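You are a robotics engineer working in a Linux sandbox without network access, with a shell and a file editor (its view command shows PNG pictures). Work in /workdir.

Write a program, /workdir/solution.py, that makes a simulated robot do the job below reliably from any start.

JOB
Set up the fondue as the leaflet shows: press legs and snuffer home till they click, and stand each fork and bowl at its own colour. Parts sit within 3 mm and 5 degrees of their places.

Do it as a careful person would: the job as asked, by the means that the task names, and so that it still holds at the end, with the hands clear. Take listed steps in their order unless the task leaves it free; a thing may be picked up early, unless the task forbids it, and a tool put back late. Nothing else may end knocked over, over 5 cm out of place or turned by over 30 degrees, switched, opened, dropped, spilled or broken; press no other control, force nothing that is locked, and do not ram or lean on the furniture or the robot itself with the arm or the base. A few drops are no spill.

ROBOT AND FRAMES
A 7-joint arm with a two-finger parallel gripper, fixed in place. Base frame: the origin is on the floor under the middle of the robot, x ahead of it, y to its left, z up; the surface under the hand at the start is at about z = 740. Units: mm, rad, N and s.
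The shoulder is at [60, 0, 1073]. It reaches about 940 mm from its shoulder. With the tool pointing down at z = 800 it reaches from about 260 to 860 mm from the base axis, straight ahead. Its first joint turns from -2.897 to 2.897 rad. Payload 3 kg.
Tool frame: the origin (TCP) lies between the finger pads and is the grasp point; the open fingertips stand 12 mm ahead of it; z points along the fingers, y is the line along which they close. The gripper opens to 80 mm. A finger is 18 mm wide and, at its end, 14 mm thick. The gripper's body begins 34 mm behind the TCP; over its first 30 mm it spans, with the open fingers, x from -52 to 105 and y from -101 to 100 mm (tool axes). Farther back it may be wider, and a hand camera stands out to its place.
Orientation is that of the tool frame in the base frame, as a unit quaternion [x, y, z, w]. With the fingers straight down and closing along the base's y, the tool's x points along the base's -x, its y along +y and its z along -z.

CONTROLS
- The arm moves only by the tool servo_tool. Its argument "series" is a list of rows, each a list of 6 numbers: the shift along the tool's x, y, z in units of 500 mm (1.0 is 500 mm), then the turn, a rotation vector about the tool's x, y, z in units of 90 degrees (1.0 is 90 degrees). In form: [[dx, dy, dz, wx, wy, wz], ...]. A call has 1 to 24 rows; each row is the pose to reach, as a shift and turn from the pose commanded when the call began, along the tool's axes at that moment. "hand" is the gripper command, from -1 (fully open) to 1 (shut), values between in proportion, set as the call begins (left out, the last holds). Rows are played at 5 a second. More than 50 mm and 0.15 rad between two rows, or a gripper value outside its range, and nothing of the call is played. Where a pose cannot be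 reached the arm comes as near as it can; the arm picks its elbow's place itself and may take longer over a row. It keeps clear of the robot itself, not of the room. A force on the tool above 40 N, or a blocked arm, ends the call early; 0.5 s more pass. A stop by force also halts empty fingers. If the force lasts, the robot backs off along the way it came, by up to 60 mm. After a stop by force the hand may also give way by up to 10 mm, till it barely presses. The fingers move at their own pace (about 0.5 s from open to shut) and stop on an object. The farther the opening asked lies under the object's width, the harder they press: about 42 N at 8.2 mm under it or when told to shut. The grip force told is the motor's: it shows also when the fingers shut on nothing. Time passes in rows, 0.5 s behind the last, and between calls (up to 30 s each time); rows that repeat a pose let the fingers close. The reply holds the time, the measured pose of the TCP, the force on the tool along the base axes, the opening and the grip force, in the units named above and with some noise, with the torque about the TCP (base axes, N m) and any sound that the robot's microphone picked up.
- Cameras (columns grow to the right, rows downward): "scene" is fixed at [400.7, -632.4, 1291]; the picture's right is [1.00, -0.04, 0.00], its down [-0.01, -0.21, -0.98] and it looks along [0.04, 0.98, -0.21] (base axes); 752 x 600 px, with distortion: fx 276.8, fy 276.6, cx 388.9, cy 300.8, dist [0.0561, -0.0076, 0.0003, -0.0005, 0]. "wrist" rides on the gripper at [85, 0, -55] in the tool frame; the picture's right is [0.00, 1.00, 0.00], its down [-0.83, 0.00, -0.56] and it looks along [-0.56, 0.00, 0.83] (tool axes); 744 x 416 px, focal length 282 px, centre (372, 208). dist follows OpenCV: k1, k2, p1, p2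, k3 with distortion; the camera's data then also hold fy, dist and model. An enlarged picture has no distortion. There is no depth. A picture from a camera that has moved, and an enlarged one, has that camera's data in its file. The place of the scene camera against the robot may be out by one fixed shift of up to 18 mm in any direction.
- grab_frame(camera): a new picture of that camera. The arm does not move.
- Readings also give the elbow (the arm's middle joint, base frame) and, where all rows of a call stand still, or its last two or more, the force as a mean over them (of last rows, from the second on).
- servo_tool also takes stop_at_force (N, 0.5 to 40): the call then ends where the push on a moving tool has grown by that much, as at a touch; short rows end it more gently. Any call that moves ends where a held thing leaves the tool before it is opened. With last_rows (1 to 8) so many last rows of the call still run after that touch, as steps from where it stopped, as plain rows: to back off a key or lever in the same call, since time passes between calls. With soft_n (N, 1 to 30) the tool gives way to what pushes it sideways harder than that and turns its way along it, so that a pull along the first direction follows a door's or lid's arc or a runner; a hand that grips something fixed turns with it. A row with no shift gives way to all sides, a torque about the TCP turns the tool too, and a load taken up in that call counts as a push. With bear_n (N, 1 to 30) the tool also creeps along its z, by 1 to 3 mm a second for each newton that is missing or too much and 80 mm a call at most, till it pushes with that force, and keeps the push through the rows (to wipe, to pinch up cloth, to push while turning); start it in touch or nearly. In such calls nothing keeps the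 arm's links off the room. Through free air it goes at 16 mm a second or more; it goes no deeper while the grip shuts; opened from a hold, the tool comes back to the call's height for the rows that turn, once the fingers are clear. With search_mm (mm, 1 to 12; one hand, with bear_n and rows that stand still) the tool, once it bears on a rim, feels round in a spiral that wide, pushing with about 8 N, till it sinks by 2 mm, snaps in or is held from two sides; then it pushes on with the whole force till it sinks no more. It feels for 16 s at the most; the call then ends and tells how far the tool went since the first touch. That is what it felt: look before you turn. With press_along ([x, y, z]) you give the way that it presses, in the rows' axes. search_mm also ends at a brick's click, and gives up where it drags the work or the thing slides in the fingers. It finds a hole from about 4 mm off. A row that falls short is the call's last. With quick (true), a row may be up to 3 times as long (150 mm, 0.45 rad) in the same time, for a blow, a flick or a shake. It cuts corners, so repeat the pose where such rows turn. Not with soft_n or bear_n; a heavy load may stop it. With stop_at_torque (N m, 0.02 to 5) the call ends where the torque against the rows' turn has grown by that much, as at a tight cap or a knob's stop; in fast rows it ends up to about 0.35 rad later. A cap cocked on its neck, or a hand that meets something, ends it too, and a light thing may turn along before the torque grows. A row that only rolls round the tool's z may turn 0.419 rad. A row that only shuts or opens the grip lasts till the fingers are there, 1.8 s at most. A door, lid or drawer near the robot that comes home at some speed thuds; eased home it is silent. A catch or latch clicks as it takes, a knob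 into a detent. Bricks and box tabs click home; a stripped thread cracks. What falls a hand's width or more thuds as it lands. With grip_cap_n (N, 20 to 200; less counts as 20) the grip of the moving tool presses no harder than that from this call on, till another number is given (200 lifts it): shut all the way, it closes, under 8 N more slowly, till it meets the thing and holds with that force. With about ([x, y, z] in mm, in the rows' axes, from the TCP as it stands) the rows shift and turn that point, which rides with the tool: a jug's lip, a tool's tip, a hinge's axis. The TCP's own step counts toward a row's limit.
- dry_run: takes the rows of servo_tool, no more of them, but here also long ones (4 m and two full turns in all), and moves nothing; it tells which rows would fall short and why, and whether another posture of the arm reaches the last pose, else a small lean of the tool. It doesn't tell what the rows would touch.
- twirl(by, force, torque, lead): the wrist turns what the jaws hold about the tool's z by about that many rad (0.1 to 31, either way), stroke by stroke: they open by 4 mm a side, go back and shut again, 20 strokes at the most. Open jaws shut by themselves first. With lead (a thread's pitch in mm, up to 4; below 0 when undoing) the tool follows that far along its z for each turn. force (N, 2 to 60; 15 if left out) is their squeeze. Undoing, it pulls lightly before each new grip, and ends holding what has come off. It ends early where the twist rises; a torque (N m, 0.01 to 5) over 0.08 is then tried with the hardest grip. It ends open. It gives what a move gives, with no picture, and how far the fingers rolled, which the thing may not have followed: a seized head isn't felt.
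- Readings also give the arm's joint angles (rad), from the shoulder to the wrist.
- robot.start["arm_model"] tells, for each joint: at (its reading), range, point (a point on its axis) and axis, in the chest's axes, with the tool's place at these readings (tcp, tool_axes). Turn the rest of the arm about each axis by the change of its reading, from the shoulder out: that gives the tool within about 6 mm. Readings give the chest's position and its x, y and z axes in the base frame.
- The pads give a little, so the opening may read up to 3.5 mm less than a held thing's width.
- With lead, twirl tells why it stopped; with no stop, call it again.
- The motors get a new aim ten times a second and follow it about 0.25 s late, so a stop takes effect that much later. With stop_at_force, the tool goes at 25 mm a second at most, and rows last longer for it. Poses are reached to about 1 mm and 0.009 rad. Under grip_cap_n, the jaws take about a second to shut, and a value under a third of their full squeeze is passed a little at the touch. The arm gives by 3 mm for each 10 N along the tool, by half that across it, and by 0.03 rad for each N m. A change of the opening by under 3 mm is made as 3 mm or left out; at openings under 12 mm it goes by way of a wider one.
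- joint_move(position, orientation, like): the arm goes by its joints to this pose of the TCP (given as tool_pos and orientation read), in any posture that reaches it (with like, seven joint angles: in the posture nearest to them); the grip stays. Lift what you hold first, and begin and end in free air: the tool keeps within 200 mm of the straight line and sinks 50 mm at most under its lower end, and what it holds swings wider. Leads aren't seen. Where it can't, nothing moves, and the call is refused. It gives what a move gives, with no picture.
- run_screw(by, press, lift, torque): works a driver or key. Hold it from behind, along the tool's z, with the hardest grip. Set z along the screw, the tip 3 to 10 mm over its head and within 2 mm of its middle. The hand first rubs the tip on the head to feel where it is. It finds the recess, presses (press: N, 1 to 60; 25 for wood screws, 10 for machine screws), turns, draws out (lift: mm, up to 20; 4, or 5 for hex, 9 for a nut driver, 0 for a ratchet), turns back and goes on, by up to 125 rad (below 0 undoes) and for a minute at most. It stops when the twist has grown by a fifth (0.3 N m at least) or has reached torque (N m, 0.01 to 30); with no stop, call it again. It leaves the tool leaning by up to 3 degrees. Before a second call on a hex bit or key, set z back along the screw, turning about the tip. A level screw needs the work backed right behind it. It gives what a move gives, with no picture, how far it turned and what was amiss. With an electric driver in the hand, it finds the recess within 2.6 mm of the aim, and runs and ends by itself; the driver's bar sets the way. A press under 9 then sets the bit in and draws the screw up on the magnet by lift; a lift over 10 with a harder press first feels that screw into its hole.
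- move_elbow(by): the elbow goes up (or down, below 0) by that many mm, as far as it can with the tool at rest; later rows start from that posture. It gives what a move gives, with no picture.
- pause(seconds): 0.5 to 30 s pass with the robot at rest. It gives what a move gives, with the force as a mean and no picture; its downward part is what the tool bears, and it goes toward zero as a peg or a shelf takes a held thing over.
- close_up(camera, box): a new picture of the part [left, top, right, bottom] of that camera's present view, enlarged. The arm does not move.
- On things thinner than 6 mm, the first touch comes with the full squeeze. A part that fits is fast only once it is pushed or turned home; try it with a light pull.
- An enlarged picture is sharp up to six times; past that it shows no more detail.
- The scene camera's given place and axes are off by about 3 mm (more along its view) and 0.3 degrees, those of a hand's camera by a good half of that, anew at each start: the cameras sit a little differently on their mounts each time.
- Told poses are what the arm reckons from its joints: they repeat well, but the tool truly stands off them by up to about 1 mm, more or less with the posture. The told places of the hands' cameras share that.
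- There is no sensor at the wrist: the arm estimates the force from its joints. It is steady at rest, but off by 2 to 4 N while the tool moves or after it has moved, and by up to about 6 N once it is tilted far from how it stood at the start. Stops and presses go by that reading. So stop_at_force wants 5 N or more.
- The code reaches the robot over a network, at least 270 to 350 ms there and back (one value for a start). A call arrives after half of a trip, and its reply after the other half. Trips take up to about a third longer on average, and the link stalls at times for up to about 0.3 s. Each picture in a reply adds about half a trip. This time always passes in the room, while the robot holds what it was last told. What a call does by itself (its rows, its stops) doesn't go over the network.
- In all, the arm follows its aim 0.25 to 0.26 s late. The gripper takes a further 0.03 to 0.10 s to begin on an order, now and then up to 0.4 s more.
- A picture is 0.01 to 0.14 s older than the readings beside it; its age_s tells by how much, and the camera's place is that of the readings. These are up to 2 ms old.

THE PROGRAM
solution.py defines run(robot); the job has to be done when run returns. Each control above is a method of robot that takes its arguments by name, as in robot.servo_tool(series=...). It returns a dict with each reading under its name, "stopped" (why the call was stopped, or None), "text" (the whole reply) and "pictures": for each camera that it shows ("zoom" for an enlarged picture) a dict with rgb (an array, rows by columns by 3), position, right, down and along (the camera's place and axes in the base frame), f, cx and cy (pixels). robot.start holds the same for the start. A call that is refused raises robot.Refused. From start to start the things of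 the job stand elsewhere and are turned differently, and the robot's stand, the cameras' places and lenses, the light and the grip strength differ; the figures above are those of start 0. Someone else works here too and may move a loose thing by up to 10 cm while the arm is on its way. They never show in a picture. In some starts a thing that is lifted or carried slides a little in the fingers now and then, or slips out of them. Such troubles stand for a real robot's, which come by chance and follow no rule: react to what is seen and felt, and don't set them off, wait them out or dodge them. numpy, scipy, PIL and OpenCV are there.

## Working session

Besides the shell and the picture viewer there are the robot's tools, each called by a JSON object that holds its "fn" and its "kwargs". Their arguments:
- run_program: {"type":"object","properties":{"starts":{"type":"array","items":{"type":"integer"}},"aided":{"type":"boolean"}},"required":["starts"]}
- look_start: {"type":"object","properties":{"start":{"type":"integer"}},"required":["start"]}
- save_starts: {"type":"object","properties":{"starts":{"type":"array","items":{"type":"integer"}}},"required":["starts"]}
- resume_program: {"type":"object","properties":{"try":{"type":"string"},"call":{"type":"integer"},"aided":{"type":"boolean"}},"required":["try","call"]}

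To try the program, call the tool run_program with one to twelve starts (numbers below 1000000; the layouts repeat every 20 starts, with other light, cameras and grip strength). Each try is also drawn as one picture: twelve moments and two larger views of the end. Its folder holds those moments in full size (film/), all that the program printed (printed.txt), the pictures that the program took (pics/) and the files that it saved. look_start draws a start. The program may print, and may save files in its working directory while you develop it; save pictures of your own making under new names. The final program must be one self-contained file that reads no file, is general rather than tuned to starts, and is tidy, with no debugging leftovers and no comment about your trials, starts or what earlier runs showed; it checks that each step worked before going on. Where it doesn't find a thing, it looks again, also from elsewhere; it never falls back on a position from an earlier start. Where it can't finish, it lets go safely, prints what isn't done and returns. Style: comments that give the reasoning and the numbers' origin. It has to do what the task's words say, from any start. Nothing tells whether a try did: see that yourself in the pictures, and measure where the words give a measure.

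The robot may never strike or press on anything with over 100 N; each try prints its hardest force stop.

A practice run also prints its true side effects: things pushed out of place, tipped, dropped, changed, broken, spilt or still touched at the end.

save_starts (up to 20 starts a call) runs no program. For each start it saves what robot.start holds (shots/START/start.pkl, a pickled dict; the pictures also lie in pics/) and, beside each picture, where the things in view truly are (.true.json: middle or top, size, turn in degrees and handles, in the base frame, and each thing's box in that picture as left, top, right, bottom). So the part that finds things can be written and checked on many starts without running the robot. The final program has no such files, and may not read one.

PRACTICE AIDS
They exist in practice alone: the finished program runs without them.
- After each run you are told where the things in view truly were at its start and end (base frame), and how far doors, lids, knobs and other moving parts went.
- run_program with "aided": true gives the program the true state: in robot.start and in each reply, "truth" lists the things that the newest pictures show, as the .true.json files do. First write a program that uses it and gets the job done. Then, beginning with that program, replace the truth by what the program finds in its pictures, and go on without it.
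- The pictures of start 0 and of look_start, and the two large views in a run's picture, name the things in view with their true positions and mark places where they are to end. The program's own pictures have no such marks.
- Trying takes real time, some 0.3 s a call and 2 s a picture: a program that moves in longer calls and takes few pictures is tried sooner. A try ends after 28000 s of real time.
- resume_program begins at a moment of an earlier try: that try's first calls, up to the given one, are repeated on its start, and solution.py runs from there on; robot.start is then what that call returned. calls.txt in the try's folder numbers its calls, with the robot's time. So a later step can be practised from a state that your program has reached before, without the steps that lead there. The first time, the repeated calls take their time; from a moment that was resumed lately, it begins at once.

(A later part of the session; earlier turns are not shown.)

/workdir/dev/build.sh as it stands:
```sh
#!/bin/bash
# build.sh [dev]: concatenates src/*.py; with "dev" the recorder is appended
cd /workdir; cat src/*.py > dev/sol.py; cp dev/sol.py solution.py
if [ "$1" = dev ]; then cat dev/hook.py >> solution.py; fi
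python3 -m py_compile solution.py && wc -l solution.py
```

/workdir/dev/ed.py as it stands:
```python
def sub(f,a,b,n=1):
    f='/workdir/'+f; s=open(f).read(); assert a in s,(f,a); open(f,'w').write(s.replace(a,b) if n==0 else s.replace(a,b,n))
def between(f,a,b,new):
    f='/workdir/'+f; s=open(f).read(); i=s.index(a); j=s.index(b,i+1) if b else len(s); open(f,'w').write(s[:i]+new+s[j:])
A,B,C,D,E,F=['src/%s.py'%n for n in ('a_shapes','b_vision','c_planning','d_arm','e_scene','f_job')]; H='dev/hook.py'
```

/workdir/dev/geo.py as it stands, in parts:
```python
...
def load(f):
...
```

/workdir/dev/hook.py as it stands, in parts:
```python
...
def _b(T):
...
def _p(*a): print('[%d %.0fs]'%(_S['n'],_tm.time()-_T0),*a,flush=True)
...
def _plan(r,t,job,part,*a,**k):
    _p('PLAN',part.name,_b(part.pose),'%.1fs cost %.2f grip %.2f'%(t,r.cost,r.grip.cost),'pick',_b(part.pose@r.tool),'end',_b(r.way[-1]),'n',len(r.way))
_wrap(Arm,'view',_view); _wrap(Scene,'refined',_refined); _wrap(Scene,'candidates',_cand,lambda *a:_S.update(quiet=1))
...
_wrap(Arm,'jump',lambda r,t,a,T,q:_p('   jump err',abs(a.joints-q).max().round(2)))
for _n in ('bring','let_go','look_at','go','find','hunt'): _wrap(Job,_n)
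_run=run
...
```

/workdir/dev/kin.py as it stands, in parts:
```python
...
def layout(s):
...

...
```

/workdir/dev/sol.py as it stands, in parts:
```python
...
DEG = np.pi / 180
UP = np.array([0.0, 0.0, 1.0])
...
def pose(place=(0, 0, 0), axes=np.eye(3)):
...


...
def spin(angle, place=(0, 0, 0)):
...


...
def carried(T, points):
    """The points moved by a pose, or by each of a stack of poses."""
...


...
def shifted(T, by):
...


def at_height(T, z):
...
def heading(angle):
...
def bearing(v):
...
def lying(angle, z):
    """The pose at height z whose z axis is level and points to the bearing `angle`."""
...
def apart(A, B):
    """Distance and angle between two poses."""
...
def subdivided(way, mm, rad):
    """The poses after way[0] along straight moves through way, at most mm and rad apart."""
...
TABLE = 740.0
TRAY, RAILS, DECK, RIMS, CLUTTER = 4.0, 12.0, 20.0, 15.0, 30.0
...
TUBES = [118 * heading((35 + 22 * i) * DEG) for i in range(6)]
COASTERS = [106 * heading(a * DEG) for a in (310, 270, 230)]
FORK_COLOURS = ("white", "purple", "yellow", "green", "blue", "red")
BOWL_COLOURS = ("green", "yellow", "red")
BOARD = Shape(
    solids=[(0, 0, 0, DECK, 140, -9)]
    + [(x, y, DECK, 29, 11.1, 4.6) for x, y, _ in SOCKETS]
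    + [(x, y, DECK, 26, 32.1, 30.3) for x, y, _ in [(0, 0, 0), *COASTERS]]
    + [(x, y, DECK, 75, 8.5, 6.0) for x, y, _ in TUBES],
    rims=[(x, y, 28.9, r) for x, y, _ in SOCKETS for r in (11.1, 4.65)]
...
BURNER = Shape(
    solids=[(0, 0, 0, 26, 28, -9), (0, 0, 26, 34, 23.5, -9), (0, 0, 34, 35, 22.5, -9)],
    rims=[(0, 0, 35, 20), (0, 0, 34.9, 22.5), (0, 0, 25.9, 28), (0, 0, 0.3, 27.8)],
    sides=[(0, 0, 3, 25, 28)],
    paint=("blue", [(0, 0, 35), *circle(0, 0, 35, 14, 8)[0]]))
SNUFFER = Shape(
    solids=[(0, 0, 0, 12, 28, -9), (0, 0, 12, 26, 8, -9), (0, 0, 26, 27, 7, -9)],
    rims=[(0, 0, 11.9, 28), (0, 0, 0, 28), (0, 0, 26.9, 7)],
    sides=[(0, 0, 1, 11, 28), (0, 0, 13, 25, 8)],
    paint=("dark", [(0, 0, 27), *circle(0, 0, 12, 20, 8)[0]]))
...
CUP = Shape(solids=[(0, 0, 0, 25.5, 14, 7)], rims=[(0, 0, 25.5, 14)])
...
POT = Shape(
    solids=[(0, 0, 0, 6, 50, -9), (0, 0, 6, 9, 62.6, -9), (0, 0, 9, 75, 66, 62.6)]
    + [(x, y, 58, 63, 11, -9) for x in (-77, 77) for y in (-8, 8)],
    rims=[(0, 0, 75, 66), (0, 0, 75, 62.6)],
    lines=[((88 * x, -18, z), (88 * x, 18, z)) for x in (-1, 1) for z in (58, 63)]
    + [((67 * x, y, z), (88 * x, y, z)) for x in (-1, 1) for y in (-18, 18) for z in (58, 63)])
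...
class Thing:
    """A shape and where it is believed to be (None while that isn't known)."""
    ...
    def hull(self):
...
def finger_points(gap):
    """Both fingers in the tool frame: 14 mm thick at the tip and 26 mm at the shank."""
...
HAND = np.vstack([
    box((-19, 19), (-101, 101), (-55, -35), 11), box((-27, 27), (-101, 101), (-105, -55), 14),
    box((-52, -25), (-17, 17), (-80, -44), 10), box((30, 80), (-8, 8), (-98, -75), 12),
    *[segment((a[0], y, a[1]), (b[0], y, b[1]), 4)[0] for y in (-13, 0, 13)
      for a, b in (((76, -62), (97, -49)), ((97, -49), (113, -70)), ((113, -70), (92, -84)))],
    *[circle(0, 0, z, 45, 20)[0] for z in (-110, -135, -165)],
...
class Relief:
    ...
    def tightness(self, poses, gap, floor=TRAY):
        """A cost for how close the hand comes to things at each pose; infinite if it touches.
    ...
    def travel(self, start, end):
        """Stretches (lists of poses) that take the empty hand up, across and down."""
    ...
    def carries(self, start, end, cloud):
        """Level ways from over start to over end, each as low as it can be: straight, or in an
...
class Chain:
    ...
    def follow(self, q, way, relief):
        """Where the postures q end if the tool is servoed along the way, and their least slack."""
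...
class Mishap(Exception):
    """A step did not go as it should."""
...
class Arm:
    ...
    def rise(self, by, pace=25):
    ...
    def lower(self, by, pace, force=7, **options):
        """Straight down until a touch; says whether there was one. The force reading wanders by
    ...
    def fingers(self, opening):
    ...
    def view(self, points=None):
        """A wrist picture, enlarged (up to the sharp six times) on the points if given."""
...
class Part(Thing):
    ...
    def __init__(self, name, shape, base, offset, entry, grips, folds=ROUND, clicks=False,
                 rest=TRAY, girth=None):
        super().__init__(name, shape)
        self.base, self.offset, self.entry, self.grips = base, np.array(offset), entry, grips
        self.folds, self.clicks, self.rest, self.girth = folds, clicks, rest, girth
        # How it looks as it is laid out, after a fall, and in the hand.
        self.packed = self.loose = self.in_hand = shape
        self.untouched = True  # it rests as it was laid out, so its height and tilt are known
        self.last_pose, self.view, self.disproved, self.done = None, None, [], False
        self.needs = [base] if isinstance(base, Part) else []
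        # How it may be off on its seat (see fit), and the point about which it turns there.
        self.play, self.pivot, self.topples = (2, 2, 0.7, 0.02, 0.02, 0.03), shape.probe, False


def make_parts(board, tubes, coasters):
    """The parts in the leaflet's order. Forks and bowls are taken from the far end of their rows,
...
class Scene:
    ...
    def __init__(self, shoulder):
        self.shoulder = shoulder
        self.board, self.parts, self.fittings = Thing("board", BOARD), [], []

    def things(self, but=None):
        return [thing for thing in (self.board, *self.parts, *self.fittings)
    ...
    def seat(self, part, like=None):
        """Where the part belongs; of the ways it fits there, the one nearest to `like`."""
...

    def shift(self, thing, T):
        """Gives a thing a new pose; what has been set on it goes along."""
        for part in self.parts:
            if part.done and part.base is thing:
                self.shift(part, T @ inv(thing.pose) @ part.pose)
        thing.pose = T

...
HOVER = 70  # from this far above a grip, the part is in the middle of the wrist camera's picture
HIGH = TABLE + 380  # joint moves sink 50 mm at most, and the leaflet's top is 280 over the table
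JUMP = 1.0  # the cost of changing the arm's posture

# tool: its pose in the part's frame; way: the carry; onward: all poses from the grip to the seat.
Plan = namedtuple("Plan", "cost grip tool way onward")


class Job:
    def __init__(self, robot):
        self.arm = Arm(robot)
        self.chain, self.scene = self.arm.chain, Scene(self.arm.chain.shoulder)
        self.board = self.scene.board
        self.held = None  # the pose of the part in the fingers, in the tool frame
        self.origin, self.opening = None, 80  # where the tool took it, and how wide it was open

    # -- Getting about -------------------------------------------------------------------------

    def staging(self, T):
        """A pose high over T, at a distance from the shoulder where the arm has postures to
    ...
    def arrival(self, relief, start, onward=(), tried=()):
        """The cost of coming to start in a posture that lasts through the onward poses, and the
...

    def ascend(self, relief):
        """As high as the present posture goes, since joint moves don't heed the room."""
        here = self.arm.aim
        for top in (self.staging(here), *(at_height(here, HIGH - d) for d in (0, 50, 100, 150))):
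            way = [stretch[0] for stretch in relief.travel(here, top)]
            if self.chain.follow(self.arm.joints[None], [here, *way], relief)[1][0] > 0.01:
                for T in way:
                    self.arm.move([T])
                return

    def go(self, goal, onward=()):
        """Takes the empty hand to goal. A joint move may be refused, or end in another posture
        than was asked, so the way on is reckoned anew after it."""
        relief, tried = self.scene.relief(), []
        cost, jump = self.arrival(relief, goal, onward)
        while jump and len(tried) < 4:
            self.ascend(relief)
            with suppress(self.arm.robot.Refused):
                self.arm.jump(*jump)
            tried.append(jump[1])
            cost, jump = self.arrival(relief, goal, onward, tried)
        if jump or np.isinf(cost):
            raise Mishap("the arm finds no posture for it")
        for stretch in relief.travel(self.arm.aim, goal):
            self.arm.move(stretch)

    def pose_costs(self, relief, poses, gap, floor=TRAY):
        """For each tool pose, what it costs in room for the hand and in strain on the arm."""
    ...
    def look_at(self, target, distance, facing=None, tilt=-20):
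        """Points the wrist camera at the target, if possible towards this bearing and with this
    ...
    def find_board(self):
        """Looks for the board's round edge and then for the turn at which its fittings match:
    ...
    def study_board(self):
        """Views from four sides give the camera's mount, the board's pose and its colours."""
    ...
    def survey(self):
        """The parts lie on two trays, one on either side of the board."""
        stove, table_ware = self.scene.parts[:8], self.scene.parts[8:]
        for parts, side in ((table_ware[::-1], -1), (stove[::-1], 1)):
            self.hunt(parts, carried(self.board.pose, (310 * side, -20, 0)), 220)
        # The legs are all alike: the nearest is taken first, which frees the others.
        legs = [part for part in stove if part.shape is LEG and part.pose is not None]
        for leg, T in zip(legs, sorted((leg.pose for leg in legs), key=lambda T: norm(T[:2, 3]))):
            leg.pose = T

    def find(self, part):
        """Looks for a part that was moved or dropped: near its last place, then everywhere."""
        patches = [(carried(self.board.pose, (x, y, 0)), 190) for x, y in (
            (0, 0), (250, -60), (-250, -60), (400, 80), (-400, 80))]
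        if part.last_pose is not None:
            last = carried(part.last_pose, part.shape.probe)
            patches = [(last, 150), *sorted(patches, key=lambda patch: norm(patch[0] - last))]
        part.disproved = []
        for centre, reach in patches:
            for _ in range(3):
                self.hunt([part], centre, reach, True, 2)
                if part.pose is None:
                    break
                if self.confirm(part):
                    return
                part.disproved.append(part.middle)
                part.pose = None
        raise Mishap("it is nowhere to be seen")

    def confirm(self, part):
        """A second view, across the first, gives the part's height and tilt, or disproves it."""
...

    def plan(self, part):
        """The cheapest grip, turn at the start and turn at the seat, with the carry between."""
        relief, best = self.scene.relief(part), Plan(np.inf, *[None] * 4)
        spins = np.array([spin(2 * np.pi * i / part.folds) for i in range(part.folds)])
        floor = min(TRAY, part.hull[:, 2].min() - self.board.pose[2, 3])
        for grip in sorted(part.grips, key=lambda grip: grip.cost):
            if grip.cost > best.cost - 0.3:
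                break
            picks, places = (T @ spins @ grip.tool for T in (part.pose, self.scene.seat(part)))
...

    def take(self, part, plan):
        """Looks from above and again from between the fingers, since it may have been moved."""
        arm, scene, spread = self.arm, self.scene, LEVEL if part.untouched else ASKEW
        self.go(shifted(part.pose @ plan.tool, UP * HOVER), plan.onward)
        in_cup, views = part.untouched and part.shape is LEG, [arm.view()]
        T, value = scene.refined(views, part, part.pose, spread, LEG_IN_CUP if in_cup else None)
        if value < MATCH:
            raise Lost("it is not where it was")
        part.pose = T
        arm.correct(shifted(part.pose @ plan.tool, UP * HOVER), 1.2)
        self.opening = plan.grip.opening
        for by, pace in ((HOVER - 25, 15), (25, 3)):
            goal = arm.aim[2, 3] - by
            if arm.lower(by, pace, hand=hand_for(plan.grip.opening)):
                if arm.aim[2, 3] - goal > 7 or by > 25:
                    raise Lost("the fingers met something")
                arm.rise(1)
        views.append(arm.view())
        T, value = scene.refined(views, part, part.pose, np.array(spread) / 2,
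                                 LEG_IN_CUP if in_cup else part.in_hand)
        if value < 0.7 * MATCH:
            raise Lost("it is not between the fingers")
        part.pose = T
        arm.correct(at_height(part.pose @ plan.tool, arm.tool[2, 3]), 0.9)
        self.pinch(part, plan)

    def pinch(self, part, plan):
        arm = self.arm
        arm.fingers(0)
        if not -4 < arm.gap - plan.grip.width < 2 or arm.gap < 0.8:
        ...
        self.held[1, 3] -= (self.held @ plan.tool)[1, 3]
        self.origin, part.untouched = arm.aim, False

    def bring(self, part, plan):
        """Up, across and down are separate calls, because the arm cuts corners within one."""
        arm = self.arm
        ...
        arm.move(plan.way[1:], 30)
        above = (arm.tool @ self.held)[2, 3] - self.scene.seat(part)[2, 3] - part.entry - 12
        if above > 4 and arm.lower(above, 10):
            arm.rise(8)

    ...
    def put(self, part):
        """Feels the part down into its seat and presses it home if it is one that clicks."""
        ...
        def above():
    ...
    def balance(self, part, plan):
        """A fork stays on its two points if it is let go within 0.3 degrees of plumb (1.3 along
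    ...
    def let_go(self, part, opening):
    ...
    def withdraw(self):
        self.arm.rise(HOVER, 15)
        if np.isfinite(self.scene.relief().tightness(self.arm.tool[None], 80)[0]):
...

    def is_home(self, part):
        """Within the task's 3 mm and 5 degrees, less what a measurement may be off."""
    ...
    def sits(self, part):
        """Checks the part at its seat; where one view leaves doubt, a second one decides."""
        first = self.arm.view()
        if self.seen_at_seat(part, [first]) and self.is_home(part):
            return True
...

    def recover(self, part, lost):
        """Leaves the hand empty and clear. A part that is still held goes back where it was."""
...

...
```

```bash
cd /workdir/dev; ./x <<'EOF'
from ed import *
sub(F,'''# tool: its pose in the part's frame; way: the carry; onward: all poses from the grip to the seat.
Plan = namedtuple("Plan", "cost grip tool way onward")
''','''# tool: its pose in the part's frame; pick, place: the tool at both ends; way: the carry between.
Plan = namedtuple("Plan", "cost grip tool pick way place", defaults=[None] * 5)
''')
sub(F,'''        self.origin, self.opening = None, 80  # where the tool took it, and how wide it was open
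''','')
between(F,'    def ascend(self','    def go(self','''    def ascend(self, relief):
        """Up into free air, since joint moves don't heed the room. Close to the shoulder the
        present posture may not get there straight, and has to step aside."""
        here = self.arm.aim
        asides = [shifted(here, d * heading(a * DEG)) for d in (90, 180) for a in range(0, 360, 45)]
        for top in (HIGH, HIGH - 50, HIGH - 100):
            for aside in (self.staging(here), here, *asides):
                way = [stretch[0] for stretch in relief.travel(here, at_height(aside, top))]
                if self.chain.follow(self.arm.joints[None], [here, *way], relief)[1][0] > 0.01:
                    for T in way:
                        self.arm.move([T])
                    return
        raise Mishap("the arm finds no way up")

''')
between(F,'    def plan(self, part):','    def take(self','''    def plan(self, part, target):
        """The cheapest grip, turn at the start and turn at the target, with the carry between."""
        relief, best = self.scene.relief(part), Plan(np.inf)
        spins = np.array([spin(2 * np.pi * i / part.folds) for i in range(part.folds)])
        floor = min(TRAY, part.hull[:, 2].min() - self.board.pose[2, 3])
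        for grip in sorted(part.grips, key=lambda grip: grip.cost):
            if grip.cost > best.cost - 0.3:
                break
            picks, places = (T @ spins @ grip.tool for T in (part.pose, target))
            costs = self.pose_costs(relief, picks, grip.opening, floor)
            if np.isinf(costs).all():
                continue
            costs += [0.1 * apart(T, self.arm.aim)[1]
                      + sum(apart(T, old)[1] < 0.4 for old in part.failed_picks) for T in picks]
            cosines = (np.einsum("iab,jab->ij", picks[:, :3, :3], places[:, :3, :3]) - 1) / 2
            costs = (costs[:, None] + self.pose_costs(relief, places, grip.width + 8)
                     + grip.cost + 0.3 * np.arccos(np.clip(cosines, -1, 1)))
            cloud = np.vstack([HAND, finger_points(grip.width),
                               carried(inv(grip.tool), part.shape.hull)])
            for trial in range(16):
                i, j = np.unravel_index(costs.argmin(), costs.shape)
                if not costs[i, j] < best.cost - 0.3 or (trial > 5 and best.grip):
                    break
                for effort, way in relief.carries(picks[i], places[j], cloud)[:4]:
                    if costs[i, j] + effort < best.cost - 0.3:
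                        plan = Plan(0, grip, spins[i] @ grip.tool, picks[i], way, places[j])
                        cost = (costs[i, j] + effort + self.arrival(
                            relief, shifted(plan.pick, UP * HOVER), course(plan))[0])
                        if cost < best.cost:
                            best = plan._replace(cost=cost)
                near = [np.cos(2 * np.pi * (np.arange(part.folds) - k) / part.folds) > 0.85
                        for k in (i, j)]
                costs[np.ix_(*near)] = np.inf
        return best

    def relay(self, part):
        """Where no one posture of the arm takes the part to its seat, it is first set down where
        another part has left room, and taken anew from there."""
        now, spots = part.pose, []
        for spot in self.scene.vacant_spots(part):
            part.pose = spot
            spots.append((self.plan(part, self.scene.seat(part)).cost, spot))
        part.pose = now
        for cost, spot in sorted(spots, key=lambda option: option[0]):
            plan = self.plan(part, spot) if np.isfinite(cost) else Plan(cost)
            if plan.grip:
                return plan
        raise Mishap("no grip takes it to its seat")

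''')
sub(F,'''class Job:
''','''def course(plan):
    """All the tool's poses from the pick until it has left the part in its place."""
    return [plan.pick, *plan.way, plan.place, shifted(plan.place, UP * LEAVE)]


class Job:
''')
sub(F,'HIGH = TABLE + 380','LEAVE = 55  # this far above a grip, the fingers are clear of the part\nHIGH = TABLE + 380')
sub(F,'self.go(shifted(part.pose @ plan.tool, UP * HOVER), plan.onward)','self.go(shifted(plan.pick, UP * HOVER), course(plan))')
sub(F,'        self.opening = plan.grip.opening\n','')
sub(F,'        self.origin, part.untouched = arm.aim, False\n','        part.untouched = False\n')
sub(F,"""        above = (arm.tool @ self.held)[2, 3] - self.scene.seat(part)[2, 3] - part.entry - 12
""","""        above = arm.aim[2, 3] - plan.place[2, 3] - part.entry - 12
""")
sub(F,'self.arm.rise(HOVER, 15)','self.arm.rise(LEAVE, 15)')
sub(F,'first = self.arm.view()\n        if self.seen_at_seat','first = self.arm.view(part.hull)\n        if self.seen_at_seat')
between(F,'    def recover(self',None,'''    def set_down(self, part, height, opening):
        """Lowers the tool to about this height, until the part stands, and lets go."""
        self.arm.lower(max(self.arm.aim[2, 3] - height, 0) + 10, 3)
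        self.let_go(part, opening)

    def recover(self, part, plan, lost):
        """Leaves the hand empty and clear. A part that is still held goes back the way it came."""
        arm = self.arm
        if self.held is not None and arm.gap > 0.8:
            way = [plan.way[0], *subdivided(plan.way, 30, 0.12)]
            back = way[np.argmin([apart(T, arm.aim)[0] for T in way])::-1]
            with suppress(Mishap):
                arm.move([at_height(arm.aim, way[0][2, 3])], 15)
                arm.move(back, 30)
            with suppress(Mishap):
                self.set_down(part, plan.pick[2, 3], plan.grip.opening)
        if self.held is not None:
            part.pose, self.held, lost = arm.tool @ self.held, None, True
        if lost and part.pose is not None:
            part.last_pose, part.pose = part.pose, None
        if plan.grip:
            part.failed_picks.append(plan.pick)
            with suppress(Mishap):
                arm.fingers(max(plan.grip.opening, arm.gap))
                self.withdraw()

    def install(self, part):
        for _ in range(5):
            plan = Plan(np.inf)
            if part.pose is None:
                if not self.find(part):
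                    return False
                if not part.clicks and self.is_home(part):
                    return True
            try:
                plan = self.plan(part, self.scene.seat(part))
                if not plan.grip:
                    plan = self.relay(part)
                    self.take(part, plan)
                    self.bring(part, plan)
                    self.set_down(part, plan.place[2, 3], plan.grip.opening)
                    self.withdraw()
                    continue
                self.take(part, plan)
                self.bring(part, plan)
                self.put(part)
                if part.topples:
                    self.balance(part, plan)
                else:
                    self.let_go(part, plan.grip.width + 8)
                self.withdraw()
                if self.sits(part):
                    return True
                print(f"{part.name}: it does not sit right")
            except (Mishap, self.arm.robot.Refused) as mishap:
                print(f"{part.name}: {mishap}")
                self.recover(part, plan, isinstance(mishap, Lost))
        return False

    def review(self):
        """Later work may have toppled a fork or nudged a bowl or the pot, so these are checked
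        again from above. The hand ends there, clear of everything."""
        for part in self.scene.parts[7:]:
            if part.done:
                try:
                    self.look_at(self.board.middle + UP * 60, 300, bearing(self.board.pose[:3, 1]))
                    part.done = self.sits(part)
                except Lost:
                    part.last_pose, part.pose, part.done = part.pose, None, False

    def finish(self):
        """A part that can't be set up is left out, and with it whatever would rest on it."""
        parts = self.scene.parts
        for _ in range(3):
            for part in parts:
                if not part.done and all(other.done for other in part.needs):
                    part.done = self.install(part)
            self.review()
            if all(part.done for part in parts):
                return


def run(robot):
    job = Job(robot)
    try:
        job.find_board()
        job.study_board()
        job.survey()
        job.finish()
    except (Mishap, robot.Refused) as mishap:
        print(f"Stopped: {mishap}")
    missing = [part.name for part in job.scene.parts if not part.done]
    if missing or not job.scene.parts:
        print("Not set up:", ", ".join(missing) or "anything")
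    else:
        print("The fondue is set up.")
''')
sub(F,'''                if self.confirm(part):
                    return
''','''                if self.confirm(part):
                    return True
''')
sub(F,'''        raise Mishap("it is nowhere to be seen")

    def confirm''','''        print(f"{part.name}: it is nowhere to be seen")
        return False

    def confirm''')
sub(E,'self.last_pose, self.view, self.disproved, self.done = None, None, [], False\n','self.last_pose, self.view, self.done = None, None, False\n        self.disproved, self.failed_picks = [], []\n')
sub(E,'''        self.board, self.parts, self.fittings = Thing("board", BOARD), [], []
''','''        self.board, self.parts, self.fittings = Thing("board", BOARD), [], []
        self.floor_spots = []  # where wide parts stood on a tray's bare floor
''')
sub(E,'''    def shift(self, thing, T):''','''    def vacant_spots(self, part):
        """Poses on the trays at which a part with a wide foot can stand now."""
        return [T for T in self.floor_spots if part.shape.solids[0, 4] > 20 and not any(
            norm(other.hull[:, :2] - T[:2, 3], axis=1).min() < 45 for other in self.things())]

    def shift(self, thing, T):''')
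sub(F,'''        # The legs are all alike''','''        self.scene.floor_spots = [part.pose for part in stove if part.pose is not None
                                  and part.shape in (BURNER, SNUFFER, POT)]
        # The legs are all alike''')
sub(H,"""    _p('PLAN',part.name,""","""    if not r.grip: return _p('PLAN',part.name,_b(part.pose),'NONE %.1fs'%t)
    _p('PLAN',part.name,""")
sub(H,"'bring','let_go',","'bring','let_go','ascend','relay',")
EOF
./build.sh; cat > p2.py <<'EOF'
from vis import *
from kin import layout
import time,sys
def setup(s):
    st,b,yaw,th=layout(s)
    class R: start=st; Refused=KeyError
    j=Job(R()); B=j.board.pose=spin(yaw,b+[0,0,740]); iB=inv(B)
    j.scene.parts=P=make_parts(j.board,list(zip(FORK_COLOURS,TUBES)),list(zip(BOWL_COLOURS,COASTERS)))
    g=lambda n:[carried(iB,t['centre']) for t in th if t['name'].endswith(n)]
    at=lambda p,z:B@pose((p[0],p[1],z))
    P[0].pose=at(g('burner')[0],4);P[1].pose=at(g('snuffer')[0],4);P[6].pose=at(g('ring')[0],12);P[7].pose=at(g('pot')[0],4)
    j.scene.floor_spots=[P[k].pose for k in (0,1,7)]
    l=g('burner')[0]
    for p,T in zip(P[2:6],sorted([at(l+(x,y,0),4) for x in(-22,22) for y in(175,235)],key=lambda T:norm(T[:2,3]))): p.pose=T; j.scene.fittings.append(Thing('cup',CUP,T))
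    for p,c in zip(P[8:14],sorted({tuple(x.round()) for x in g('fork')},reverse=True)): p.pose=B@shifted(lying(-90*DEG,24),(c[0],c[1]+105,0))
    for p,c in zip(P[14:],sorted({tuple(x.round()) for x in g('bowl')},key=lambda c:-c[1])): p.pose=at(c,4)
    a=j.arm; a.least=9; a.jumps=0; a.low=9999
    def move(way,pace=0,**k):
        q,sl=j.chain.follow(a.joints[None],[a.aim,*way],j.scene.relief() if 0 else a.rel); a.joints=q[0]; a.aim=a.tool=way[-1]; a.least=min(a.least,sl[0])
    def jump(T,q): a.low=min(a.low,a.aim[2,3]); a.joints=q; a.aim=a.tool=T; a.jumps+=1
    a.move=move; a.jump=jump
    return j
def tl(T): return '%4.0f/%3.0f'%(bearing(-T[:3,0] if abs(T[2,0])<.8 else T[:3,2]*-T[2,0])/DEG,np.degrees(np.arcsin(-T[2,0])))
if __name__=='__main__':
  for s in map(int,sys.argv[1:]):
    j=setup(s); a=j.arm; iB=inv(j.board.pose); print('== layout',s,j.board.pose[:2,3])
    a.rel=j.scene.relief()
    for tgt in ((0,0,30),(-310,-20,30),(310,-20,30)): j.look_at(carried(j.board.pose,tgt),330)
    import os
    for p in j.scene.parts[:int(os.environ.get('FROM',0))]: p.pose=j.scene.seat(p); p.done=True
    for p in j.scene.parts[int(os.environ.get('FROM',0)):]:
      for leg in range(2):
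        t=time.time(); rl=''
        try:
            pl=j.plan(p,j.scene.seat(p))
            if not pl.grip: pl=j.relay(p); rl='RELAY'
            t=time.time()-t; a.rel=j.scene.relief(p); a.least=9; a.jumps=0; a.low=9999
            j.go(shifted(pl.pick,UP*HOVER),course(pl)); s0=a.least; a.least=9
        except Mishap as m: print(p.name,'FAIL',m,flush=True); p.pose=j.scene.seat(p); break
        p.pose=pl.place@inv(pl.tool)
        a.move(course(pl))
        print('%-12s %4.1fs cost %4.1f grip %.1f %s >%s z %4.0f n %2d slack %.2f %.2f jumps %d %s tight %s %s %s'%(p.name,t,pl.cost,pl.grip.cost,tl(iB@pl.pick),tl(iB@pl.place),pl.way[0][2,3],len(pl.way),s0,a.least,a.jumps,'LOW %d'%a.low if a.low<1100 else '',a.rel.tightness(pl.pick[None],pl.grip.opening),a.rel.tightness(pl.place[None],pl.grip.width+8),rl),flush=True)
        if not rl: break
    a.rel=j.scene.relief()
    try: j.look_at(j.board.middle+UP*60,300,bearing(j.board.pose[:3,1])); print('review at',(iB@a.aim)[:3,3].round(),tl(iB@a.aim))
    except Mishap as m: print('review FAIL',m)
EOF
export OMP_NUM_THREADS=1; timeout 570 python3 p2.py 13 9 15 1 3 > /tmp/o1.txt 2>&1 & timeout 570 python3 p2.py 0 14 17 19 18 > /tmp/o2.txt 2>&1; wait; grep -E 'layout|bowl|FAIL|LOW|review|slack.* (-|0\.0|0\.1)|Error|cost 1[0-9]' /tmp/o1.txt /tmp/o2.txt -h
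```

```text
1653 solution.py
== layout 13 [453.  50.]
white fork    7.1s cost 10.4 grip 0.7   90/ 28 >   7/-62 z 1062 n  2 slack 0.29 0.28 jumps 1  tight [5.] [0.] 
green bowl   25.6s cost  5.4 grip 0.8   52/ 24 > 112/ 24 z 1011 n  2 slack 0.50 0.31 jumps 0  tight [0.] [0.] RELAY
green bowl    3.1s cost  3.8 grip 0.5   67/ 30 > 142/ 30 z  811 n 17 slack 0.49 0.32 jumps 1  tight [0.] [0.6] 
yellow bowl FAIL no grip takes it to its seat
red bowl FAIL the arm finds no way up
review FAIL the arm finds no way up
== layout 9 [510.  50.]
green bowl    3.5s cost  7.3 grip 0.5   52/ 30 > 142/ 30 z  956 n  2 slack 0.43 0.18 jumps 1  tight [0.] [0.6] 
yellow bowl   3.0s cost  5.9 grip 0.5  120/ 30 >  68/ 30 z  821 n 17 slack 0.17 0.25 jumps 0  tight [2.] [0.6] 
red bowl      7.7s cost  5.4 grip 1.5 -165/-46 >-165/-46 z  811 n  2 slack 0.01 0.41 jumps 1 LOW 1020 tight [0.] [2.] 
review at [ -1.  22. 317.]   90/-20
== layout 15 [425. 355.]
green bowl    3.4s cost  5.7 grip 0.5   52/ 30 > 142/ 30 z 1011 n  2 slack 0.38 0.29 jumps 0  tight [0.] [0.6] 
yellow bowl   8.2s cost  6.0 grip 1.5  180/-46 >-120/-46 z  821 n 17 slack 0.33 0.24 jumps 0  tight [0.] [2.] 
red bowl      6.4s cost  5.2 grip 1.5 -142/-46 >-142/-46 z  811 n  2 slack 0.04 0.42 jumps 1  tight [0.] [2.] 
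review at [ -0.  23. 316.]   89/-20
== layout 1 [361. 431.]
green bowl    3.1s cost  6.1 grip 0.5  -38/ 30 > 150/ 30 z  906 n 17 slack 0.26 0.27 jumps 0  tight [0.6] [0.6] 
yellow bowl   2.1s cost  4.8 grip 1.5  172/-46 >-120/-46 z  821 n 17 slack 0.37 0.35 jumps 0  tight [0.] [2.] 
red bowl      6.0s cost  4.0 grip 1.5 -142/-46 >-142/-46 z  811 n  2 slack 0.37 0.53 jumps 0  tight [0.] [2.] 
review at [ -1.  22. 317.]   90/-20
== layout 3 [467. 325.]
green bowl    2.9s cost  5.1 grip 0.5   52/ 30 > 142/ 30 z 1011 n  2 slack 0.47 0.39 jumps 0  tight [0.] [0.6] 
yellow bowl   5.4s cost  6.7 grip 1.5  172/-46 >-120/-46 z  821 n 17 slack 0.45 0.30 jumps 1  tight [0.] [2.] 
red bowl      7.5s cost  4.5 grip 1.5 -142/-46 >-142/-46 z  811 n  2 slack 0.30 0.42 jumps 0  tight [0.] [2.] 
review at [ -0.  22. 317.]   90/-20
== layout 0 [382. 315.]
white fork   14.4s cost 10.3 grip 1.1   93/ 20 > 150/-70 z 1086 n  2 slack 0.41 0.38 jumps 1  tight [5.] [0.] 
green bowl    2.6s cost  6.3 grip 0.5   52/ 30 > 142/ 30 z 1011 n  2 slack 0.46 0.22 jumps 0  tight [0.] [0.6] 
yellow bowl   7.7s cost  8.8 grip 1.5  172/-46 >-120/-46 z  821 n 17 slack 0.26 0.13 jumps 1  tight [0.] [2.] 
red bowl FAIL the arm finds no way up
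review FAIL the arm finds no way up
== layout 14 [501.  50.]
green bowl    2.5s cost  8.1 grip 0.5   52/ 30 > 150/ 30 z 1011 n  2 slack 0.27 0.20 jumps 1  tight [0.] [0.6] 
yellow bowl   3.3s cost  6.0 grip 0.5  120/ 30 >  68/ 30 z  821 n 17 slack 0.19 0.22 jumps 0  tight [2.] [0.6] 
red bowl      6.2s cost  5.4 grip 1.5 -165/-46 >-165/-46 z  811 n  2 slack 0.01 0.38 jumps 1 LOW 1020 tight [0.] [2.] 
review at [ -0.  22. 317.]   89/-20
== layout 17 [434. 359.]
green bowl    1.8s cost  5.7 grip 0.5   52/ 30 > 142/ 30 z 1011 n  2 slack 0.37 0.28 jumps 0  tight [0.] [0.6] 
yellow bowl   6.4s cost  5.7 grip 1.5  172/-46 >-120/-46 z  821 n 17 slack 0.34 0.27 jumps 0  tight [0.] [2.] 
red bowl      8.9s cost  5.2 grip 1.5 -105/-46 >-142/-46 z  811 n  2 slack 0.25 0.37 jumps 0  tight [0.] [2.] 
review at [ -0.  22. 317.]   90/-20
== layout 19 [566.  99.]
green bowl    3.9s cost  6.6 grip 0.5   52/ 30 > 142/ 30 z 1011 n  2 slack 0.45 0.32 jumps 1  tight [0.] [0.6] 
yellow bowl   0.8s cost  2.6 grip 0.5   52/ 30 >  68/ 30 z  821 n 17 slack 0.30 0.39 jumps 0  tight [0.] [0.6] 
red bowl      1.5s cost  1.8 grip 0.5   68/ 30 >  30/ 30 z  811 n  2 slack 0.35 0.52 jumps 0  tight [0.] [0.6] 
review at [ -1.  23. 316.]   89/-20
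== layout 18 [396. 396.]
green bowl    3.5s cost  6.3 grip 0.5   52/ 30 > 142/ 30 z 1011 n  2 slack 0.47 0.36 jumps 1  tight [0.] [0.6] 
yellow bowl   6.1s cost  5.2 grip 1.5  172/-46 >-120/-46 z  821 n 17 slack 0.36 0.30 jumps 0  tight [0.] [2.] 
red bowl      2.2s cost  4.3 grip 1.5 -142/-46 >-142/-46 z  811 n  2 slack 0.32 0.52 jumps 0  tight [0.] [2.] 
review at [  0.  24. 317.]   90/-20
```

```bash
cd /workdir/dev; ./x <<'EOF'
from ed import *
sub('dev/p2.py',"    import os\n","    import os\n    if os.environ.get('ORDER'): j.scene.parts[14:]=[j.scene.parts[14+int(k)] for k in os.environ['ORDER']]\n")
EOF
export OMP_NUM_THREADS=1 FROM=14 ORDER=102; timeout 570 python3 p2.py 13 9 15 1 3 8 10 > /tmp/o1.txt 2>&1 & timeout 570 python3 p2.py 0 14 17 19 18 6 12 > /tmp/o2.txt 2>&1; wait; grep -E 'layout|bowl|FAIL|LOW|slack.* (-|0\.0|0\.1)|Error|cost 1[0-9]' /tmp/o1.txt /tmp/o2.txt -h
```

```text
== layout 13 [453.  50.]
yellow bowl  53.3s cost  6.9 grip 1.5  128/-46 > 128/-46 z  971 n  2 slack 0.53 0.49 jumps 0  tight [2.] [0.] RELAY
yellow bowl   9.6s cost  8.1 grip 0.5  128/ 30 > 128/ 30 z  811 n  2 slack 0.40 0.09 jumps 1  tight [0.] [2.] 
green bowl FAIL the arm finds no way up
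red bowl FAIL the arm finds no way up
review FAIL the arm finds no way up
== layout 9 [510.  50.]
yellow bowl   3.7s cost  6.1 grip 0.5  120/ 30 >  68/ 30 z  821 n 17 slack 0.46 0.28 jumps 1  tight [2.] [0.6] 
green bowl    4.0s cost  6.6 grip 0.5   82/ 30 > 150/ 30 z  956 n  2 slack 0.02 0.21 jumps 1 LOW 1020 tight [0.] [0.6] 
red bowl      4.3s cost  5.3 grip 1.5 -165/-46 >-165/-46 z  811 n  2 slack 0.21 0.41 jumps 1  tight [0.] [2.] 
== layout 15 [425. 355.]
yellow bowl   2.9s cost  6.7 grip 0.5   52/ 30 >  90/ 30 z  956 n  2 slack 0.22 0.13 jumps 1  tight [0.] [0.] 
green bowl    3.2s cost  6.0 grip 0.5   90/ 30 > 150/ 30 z 1011 n  2 slack 0.18 0.35 jumps 1  tight [0.] [0.6] 
red bowl      6.6s cost  4.6 grip 1.5 -165/-46 >-165/-46 z  811 n  2 slack 0.31 0.53 jumps 0  tight [0.] [2.] 
== layout 1 [361. 431.]
yellow bowl   2.7s cost  5.3 grip 0.5   45/ 30 >  68/ 30 z  821 n 17 slack 0.17 0.14 jumps 1  tight [0.] [0.6] 
green bowl FAIL the arm finds no way up
red bowl FAIL the arm finds no way up
review FAIL the arm finds no way up
== layout 3 [467. 325.]
yellow bowl   4.0s cost  5.9 grip 0.5  120/ 30 >  90/ 30 z  880 n 17 slack 0.33 0.19 jumps 0  tight [2.] [0.] 
green bowl    2.7s cost  6.1 grip 0.5   75/ 30 > 150/ 30 z 1011 n  2 slack 0.06 0.34 jumps 1  tight [0.] [0.6] 
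red bowl      6.6s cost  4.3 grip 1.5 -165/-46 >-165/-46 z  811 n  2 slack 0.34 0.51 jumps 0  tight [0.] [2.] 
== layout 8 [502. 361.]
yellow bowl   2.9s cost  6.2 grip 0.5   52/ 30 >  52/ 30 z  821 n 17 slack 0.45 0.19 jumps 1  tight [0.] [2.] 
green bowl    1.2s cost  5.7 grip 0.5   68/ 30 > 150/ 30 z 1011 n  2 slack 0.26 0.29 jumps 0  tight [0.] [0.6] 
red bowl      2.6s cost  3.6 grip 0.5   68/ 30 >  30/ 30 z  811 n  2 slack 0.34 0.30 jumps 1  tight [0.] [0.6] 
== layout 10 [387. 532.]
yellow bowl   3.1s cost  4.7 grip 0.5   52/ 30 >  90/ 30 z  821 n 17 slack 0.18 0.15 jumps 1  tight [0.] [0.] 
green bowl    3.2s cost  5.8 grip 0.5   75/ 30 > 150/ 30 z 1011 n  2 slack 0.21 0.35 jumps 1  tight [0.] [0.6] 
red bowl      3.8s cost  3.2 grip 0.5   82/ 30 >  30/ 30 z  811 n  2 slack 0.46 0.36 jumps 1  tight [0.] [0.6] 
== layout 0 [382. 315.]
yellow bowl  10.3s cost  9.7 grip 1.5  180/-46 >-120/-46 z  821 n 17 slack 0.55 0.12 jumps 0  tight [2.] [2.] 
green bowl FAIL the arm finds no way up
red bowl FAIL the arm finds no way up
review FAIL the arm finds no way up
== layout 14 [501.  50.]
yellow bowl   4.5s cost  6.4 grip 0.5  120/ 30 >  68/ 30 z  821 n 17 slack 0.45 0.27 jumps 1  tight [2.] [0.6] 
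green bowl    2.3s cost  7.6 grip 0.5   75/ 30 > 150/ 30 z 1011 n  2 slack 0.02 0.20 jumps 1 LOW 1020 tight [0.] [0.6] 
red bowl      6.9s cost  5.3 grip 1.5 -165/-46 >-165/-46 z  811 n  2 slack 0.20 0.38 jumps 1  tight [0.] [2.] 
== layout 17 [434. 359.]
yellow bowl   2.6s cost  6.4 grip 0.5   52/ 30 >  90/ 30 z  956 n  2 slack 0.24 0.15 jumps 1  tight [0.] [0.] 
green bowl    1.7s cost  6.1 grip 0.5   68/ 30 > 150/ 30 z 1011 n  2 slack 0.19 0.34 jumps 1  tight [0.] [0.6] 
red bowl      6.6s cost  4.4 grip 1.5  158/-46 >-165/-46 z  811 n  2 slack 0.34 0.51 jumps 0  tight [0.] [2.] 
== layout 19 [566.  99.]
yellow bowl   4.2s cost  5.8 grip 0.5   52/ 30 >  52/ 30 z  821 n 17 slack 0.40 0.22 jumps 1  tight [0.] [2.] 
green bowl    2.9s cost  6.1 grip 0.5   68/ 30 > 150/ 30 z 1011 n  2 slack 0.05 0.35 jumps 1  tight [0.] [0.6] 
red bowl      3.5s cost  2.7 grip 0.5  105/ 30 >  30/ 30 z  811 n  2 slack 0.29 0.32 jumps 0  tight [0.] [0.6] 
== layout 18 [396. 396.]
yellow bowl   2.7s cost  5.7 grip 0.5   52/ 30 >  90/ 30 z  956 n  2 slack 0.43 0.22 jumps 1  tight [0.] [0.] 
green bowl    1.9s cost  6.0 grip 0.5   68/ 30 > 150/ 30 z 1011 n  2 slack 0.22 0.35 jumps 1  tight [0.] [0.6] 
red bowl      3.5s cost  4.6 grip 0.5   90/ 30 >  30/ 30 z  811 n  2 slack 0.32 0.21 jumps 1  tight [0.] [0.6] 
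== layout 6 [467. 467.]
yellow bowl   3.7s cost  4.8 grip 0.5  120/ 30 >  90/ 30 z  821 n 17 slack 0.48 0.35 jumps 1  tight [2.] [0.] 
green bowl    2.1s cost  5.6 grip 0.5   75/ 30 > 150/ 30 z  837 n 17 slack 0.08 0.19 jumps 1 LOW 1070 tight [0.] [0.6] 
red bowl      3.9s cost  3.0 grip 0.5   30/ 30 >  30/ 30 z  811 n  2 slack 0.38 0.36 jumps 1  tight [0.] [0.6] 
== layout 12 [431. 431.]
yellow bowl   3.4s cost  4.7 grip 0.5   52/ 30 >  52/ 30 z  821 n 17 slack 0.51 0.34 jumps 1  tight [0.] [2.] 
green bowl FAIL the arm finds no way up
red bowl      0.5s cost  1.9 grip 0.5   75/ 30 >  30/ 30 z  811 n  2 slack 0.34 0.38 jumps 0  tight [0.] [0.6] 
```

```bash
cd /workdir/dev; ./x <<'EOF'
from rp import *
import glob
for d in sorted(glob.glob('/workdir/runs/*')):
    try: log=pickle.load(open(d+'/log.pkl','rb'))
    except Exception as e: print(d,'no log'); continue
    low=np.array([-2.86,-1.73,-2.86,0.1,-2.86,-0.58,-3.65]); high=np.array([2.86,1.73,2.86,3.04,2.86,3.12,2.08])
    c=0
    for n,e in enumerate(log):
        if not isinstance(e,tuple) or len(e)!=3: break
        k,kw,r=e
        if k=='dry_run' and c<2: print(d[-12:],n,'DRY',r.get('text')); c+=1
        if 'joint angles' in r:
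            q=np.array(r['joint angles']); s=np.minimum(q-low,high-q)
            if s.min()<0.05: print(d[-12:],n,k,'joint',s.argmin()+1,q,r['tool_pos'],r.get('stopped'))
EOF
grep -l dry_run /workdir/runs/*/calls.txt; grep -h -i -B1 -A3 'fall short\|would' /workdir/runs/*/printed.txt | head -30
```

```text
/workdir/runs/002_start1 no log
/workdir/runs/003_start9 no log
/workdir/runs/004_start9 no log
/workdir/runs/005_start9 no log
/workdir/runs/006_start10 no log
/workdir/runs/007_start0 no log
/workdir/runs/008_start9 no log
/workdir/runs/009_start13 no log
/workdir/runs/010_start13 no log
s/016_start3 856 servo_tool joint 1 [ 2.88  0.14 -2.08  2.44  2.84 -0.3  -2.44] [386.7, 247.1, 960.1] None
s/016_start3 857 servo_tool joint 1 [ 2.88  0.14 -2.08  2.44  2.84 -0.3  -2.44] [386.7, 247.3, 960.1] None
/workdir/runs/009_start13/calls.txt
40.7 [-13.5 164.8  -0.2] [-0.    -0.004  0.197] [-0.922, -0.347, 2.025, 2.96, 0.688, -0.099, 0.625] [-1.4, 0.8, 0.8] None
{'stopped': None, 'text': "would fall short: row 2 (row 2: the arm would meet the robot's body; short by 20.0 mm and 0.07 rad; another posture of the arm reaches the last pose)", 'would fall short': "row 2 (row 2: the arm would meet the robot's body; short by 20.0 mm and 0.07 rad; another posture of the arm reaches the last pose)", 'truth': [{'name': 'fondue board', 'centre': [453.0, 50.0, 777.0], 'size': [280.0, 280.0, 75.0], 'yaw': -91.0, 'tilt': 0, 'foot_top_z': [740.0, 815.0]}, {'name': 'fondue burner', 'centre': [325.0, -345.0, 761.0], 'size': [56.0, 56.0, 35.0], 'yaw': -90.0, 'tilt': 0, 'foot_top_z': [744.0, 779.0]}, {'name': 'pot ring', 'centre': [360.0, -203.0, 756.0], 'size': [146.0, 146.0, 9.0], 'yaw': -90.0, 'tilt': 0, 'foot_top_z': [752.0, 761.0]}, {'name': 'fondue pot', 'centre': [528.0, -210.0, 781.0],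 'size': [176.0, 130.0, 75.0], 'yaw': -90.0, 'tilt': 0, 'foot_top_z': [744.0, 819.0]}, {'name': 'fondue fork', 'centre': [421.0, 478.0, 764.0], 'size': [12.0, 12.0, 210.0], 'yaw': -89.0, 'tilt': 90, 'foot_top_z': [758.0, 770.0]}, {'name': 'fondue fork', 'centre': [422.0, 447.0, 764.0], 'size': [12.0, 12.0, 210.0], 'yaw': -89.0, 'tilt': 90, 'foot_top_z': [758.0, 770.0]}, {'name': 'fondue fork', 'centre': [422.0, 416.0, 764.0], 'size': [12.0, 12.0, 210.0], 'yaw': -89.0, 'tilt': 90, 'foot_top_z': [758.0, 770.0]}, {'name': 'fondue fork', 'centre': [423.0, 385.0, 764.0], 'size': [12.0, 12.0, 210.0], 'yaw': -89.0, 'tilt': 90, 'foot_top_z': [758.0, 770.0]}, {'name': 'fondue fork', 'centre': [423.0, 354.0, 764.0], 'size': [12.0, 12.0, 210.0], 'yaw': -89.0, 'tilt': 90, 'foot_top_z': [758.0, 770.0]}, {'name': 'fondue fork', 'centre': [423.0, 323.0, 764.0], 'size': [12.0, 12.0, 210.0], 'yaw': -89.0, 'tilt': 90, 'foot_top_z': [758.0, 770.0]}, {'name': 'sauce bowl', 'centre': [324.0, 261.0, 762.0], 'size': [56.0, 56.0, 36.0], 'yaw': -89.0, 'tilt': 0, 'foot_top_z': [744.0, 780.0]}, {'name': 'sauce bowl', 'centre': [424.0, 262.0, 762.0], 'size': [56.0, 56.0, 36.0], 'yaw': -89.0, 'tilt': 0, 'foot_top_z': [744.0, 780.0]}, {'name': 'sauce bowl', 'centre': [524.0, 263.0, 762.0], 'size': [56.0, 56.0, 36.0], 'yaw': -89.0, 'tilt': 0, 'foot_top_z': [744.0, 780.0]}, {'name': 'burner snuffer', 'centre': [415.0, -345.0, 757.0], 'size': [56.0, 56.0, 27.0], 'yaw': -90.0, 'tilt': 0, 'foot_top_z': [744.0, 771.0]}, {'name': 'stove leg', 'centre': [500.0, -323.0, 786.0], 'size': [13.0, 13.0, 84.0], 'yaw': -90.0, 'tilt': 0, 'foot_top_z': [744.0, 828.0]}, {'name': 'stove leg', 'centre': [500.0, -367.0, 786.0], 'size': [13.0, 13.0, 84.0], 'yaw': -90.0, 'tilt': 0, 'foot_top_z': [744.0, 828.0]}], 'pictures':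 {}}
43.7 [-14.5 164.5   0.3] [ 0.002 -0.002  0.198] [0.084, -0.883, 0.864, 2.944, 0.513, 0.681, 0.595] [0.0, 0.5, -0.2] None
jm 46.0 [1.72, 0.4, -0.53, 2.3, 0.6, 0.3, 0.6] [0.787, -0.325, 0.147, 2.538, -0.347, 0.749, 1.183] [0. 0. 0.] None
jm 49.3 [0.04, 0.24, -0.33, 2.37, 1.5, 1.29, 0.57] [-0.278, -0.115, -0.016, 2.365, 1.339, 1.3, 0.941] [ 0.2 -0.6  0.1] None
```

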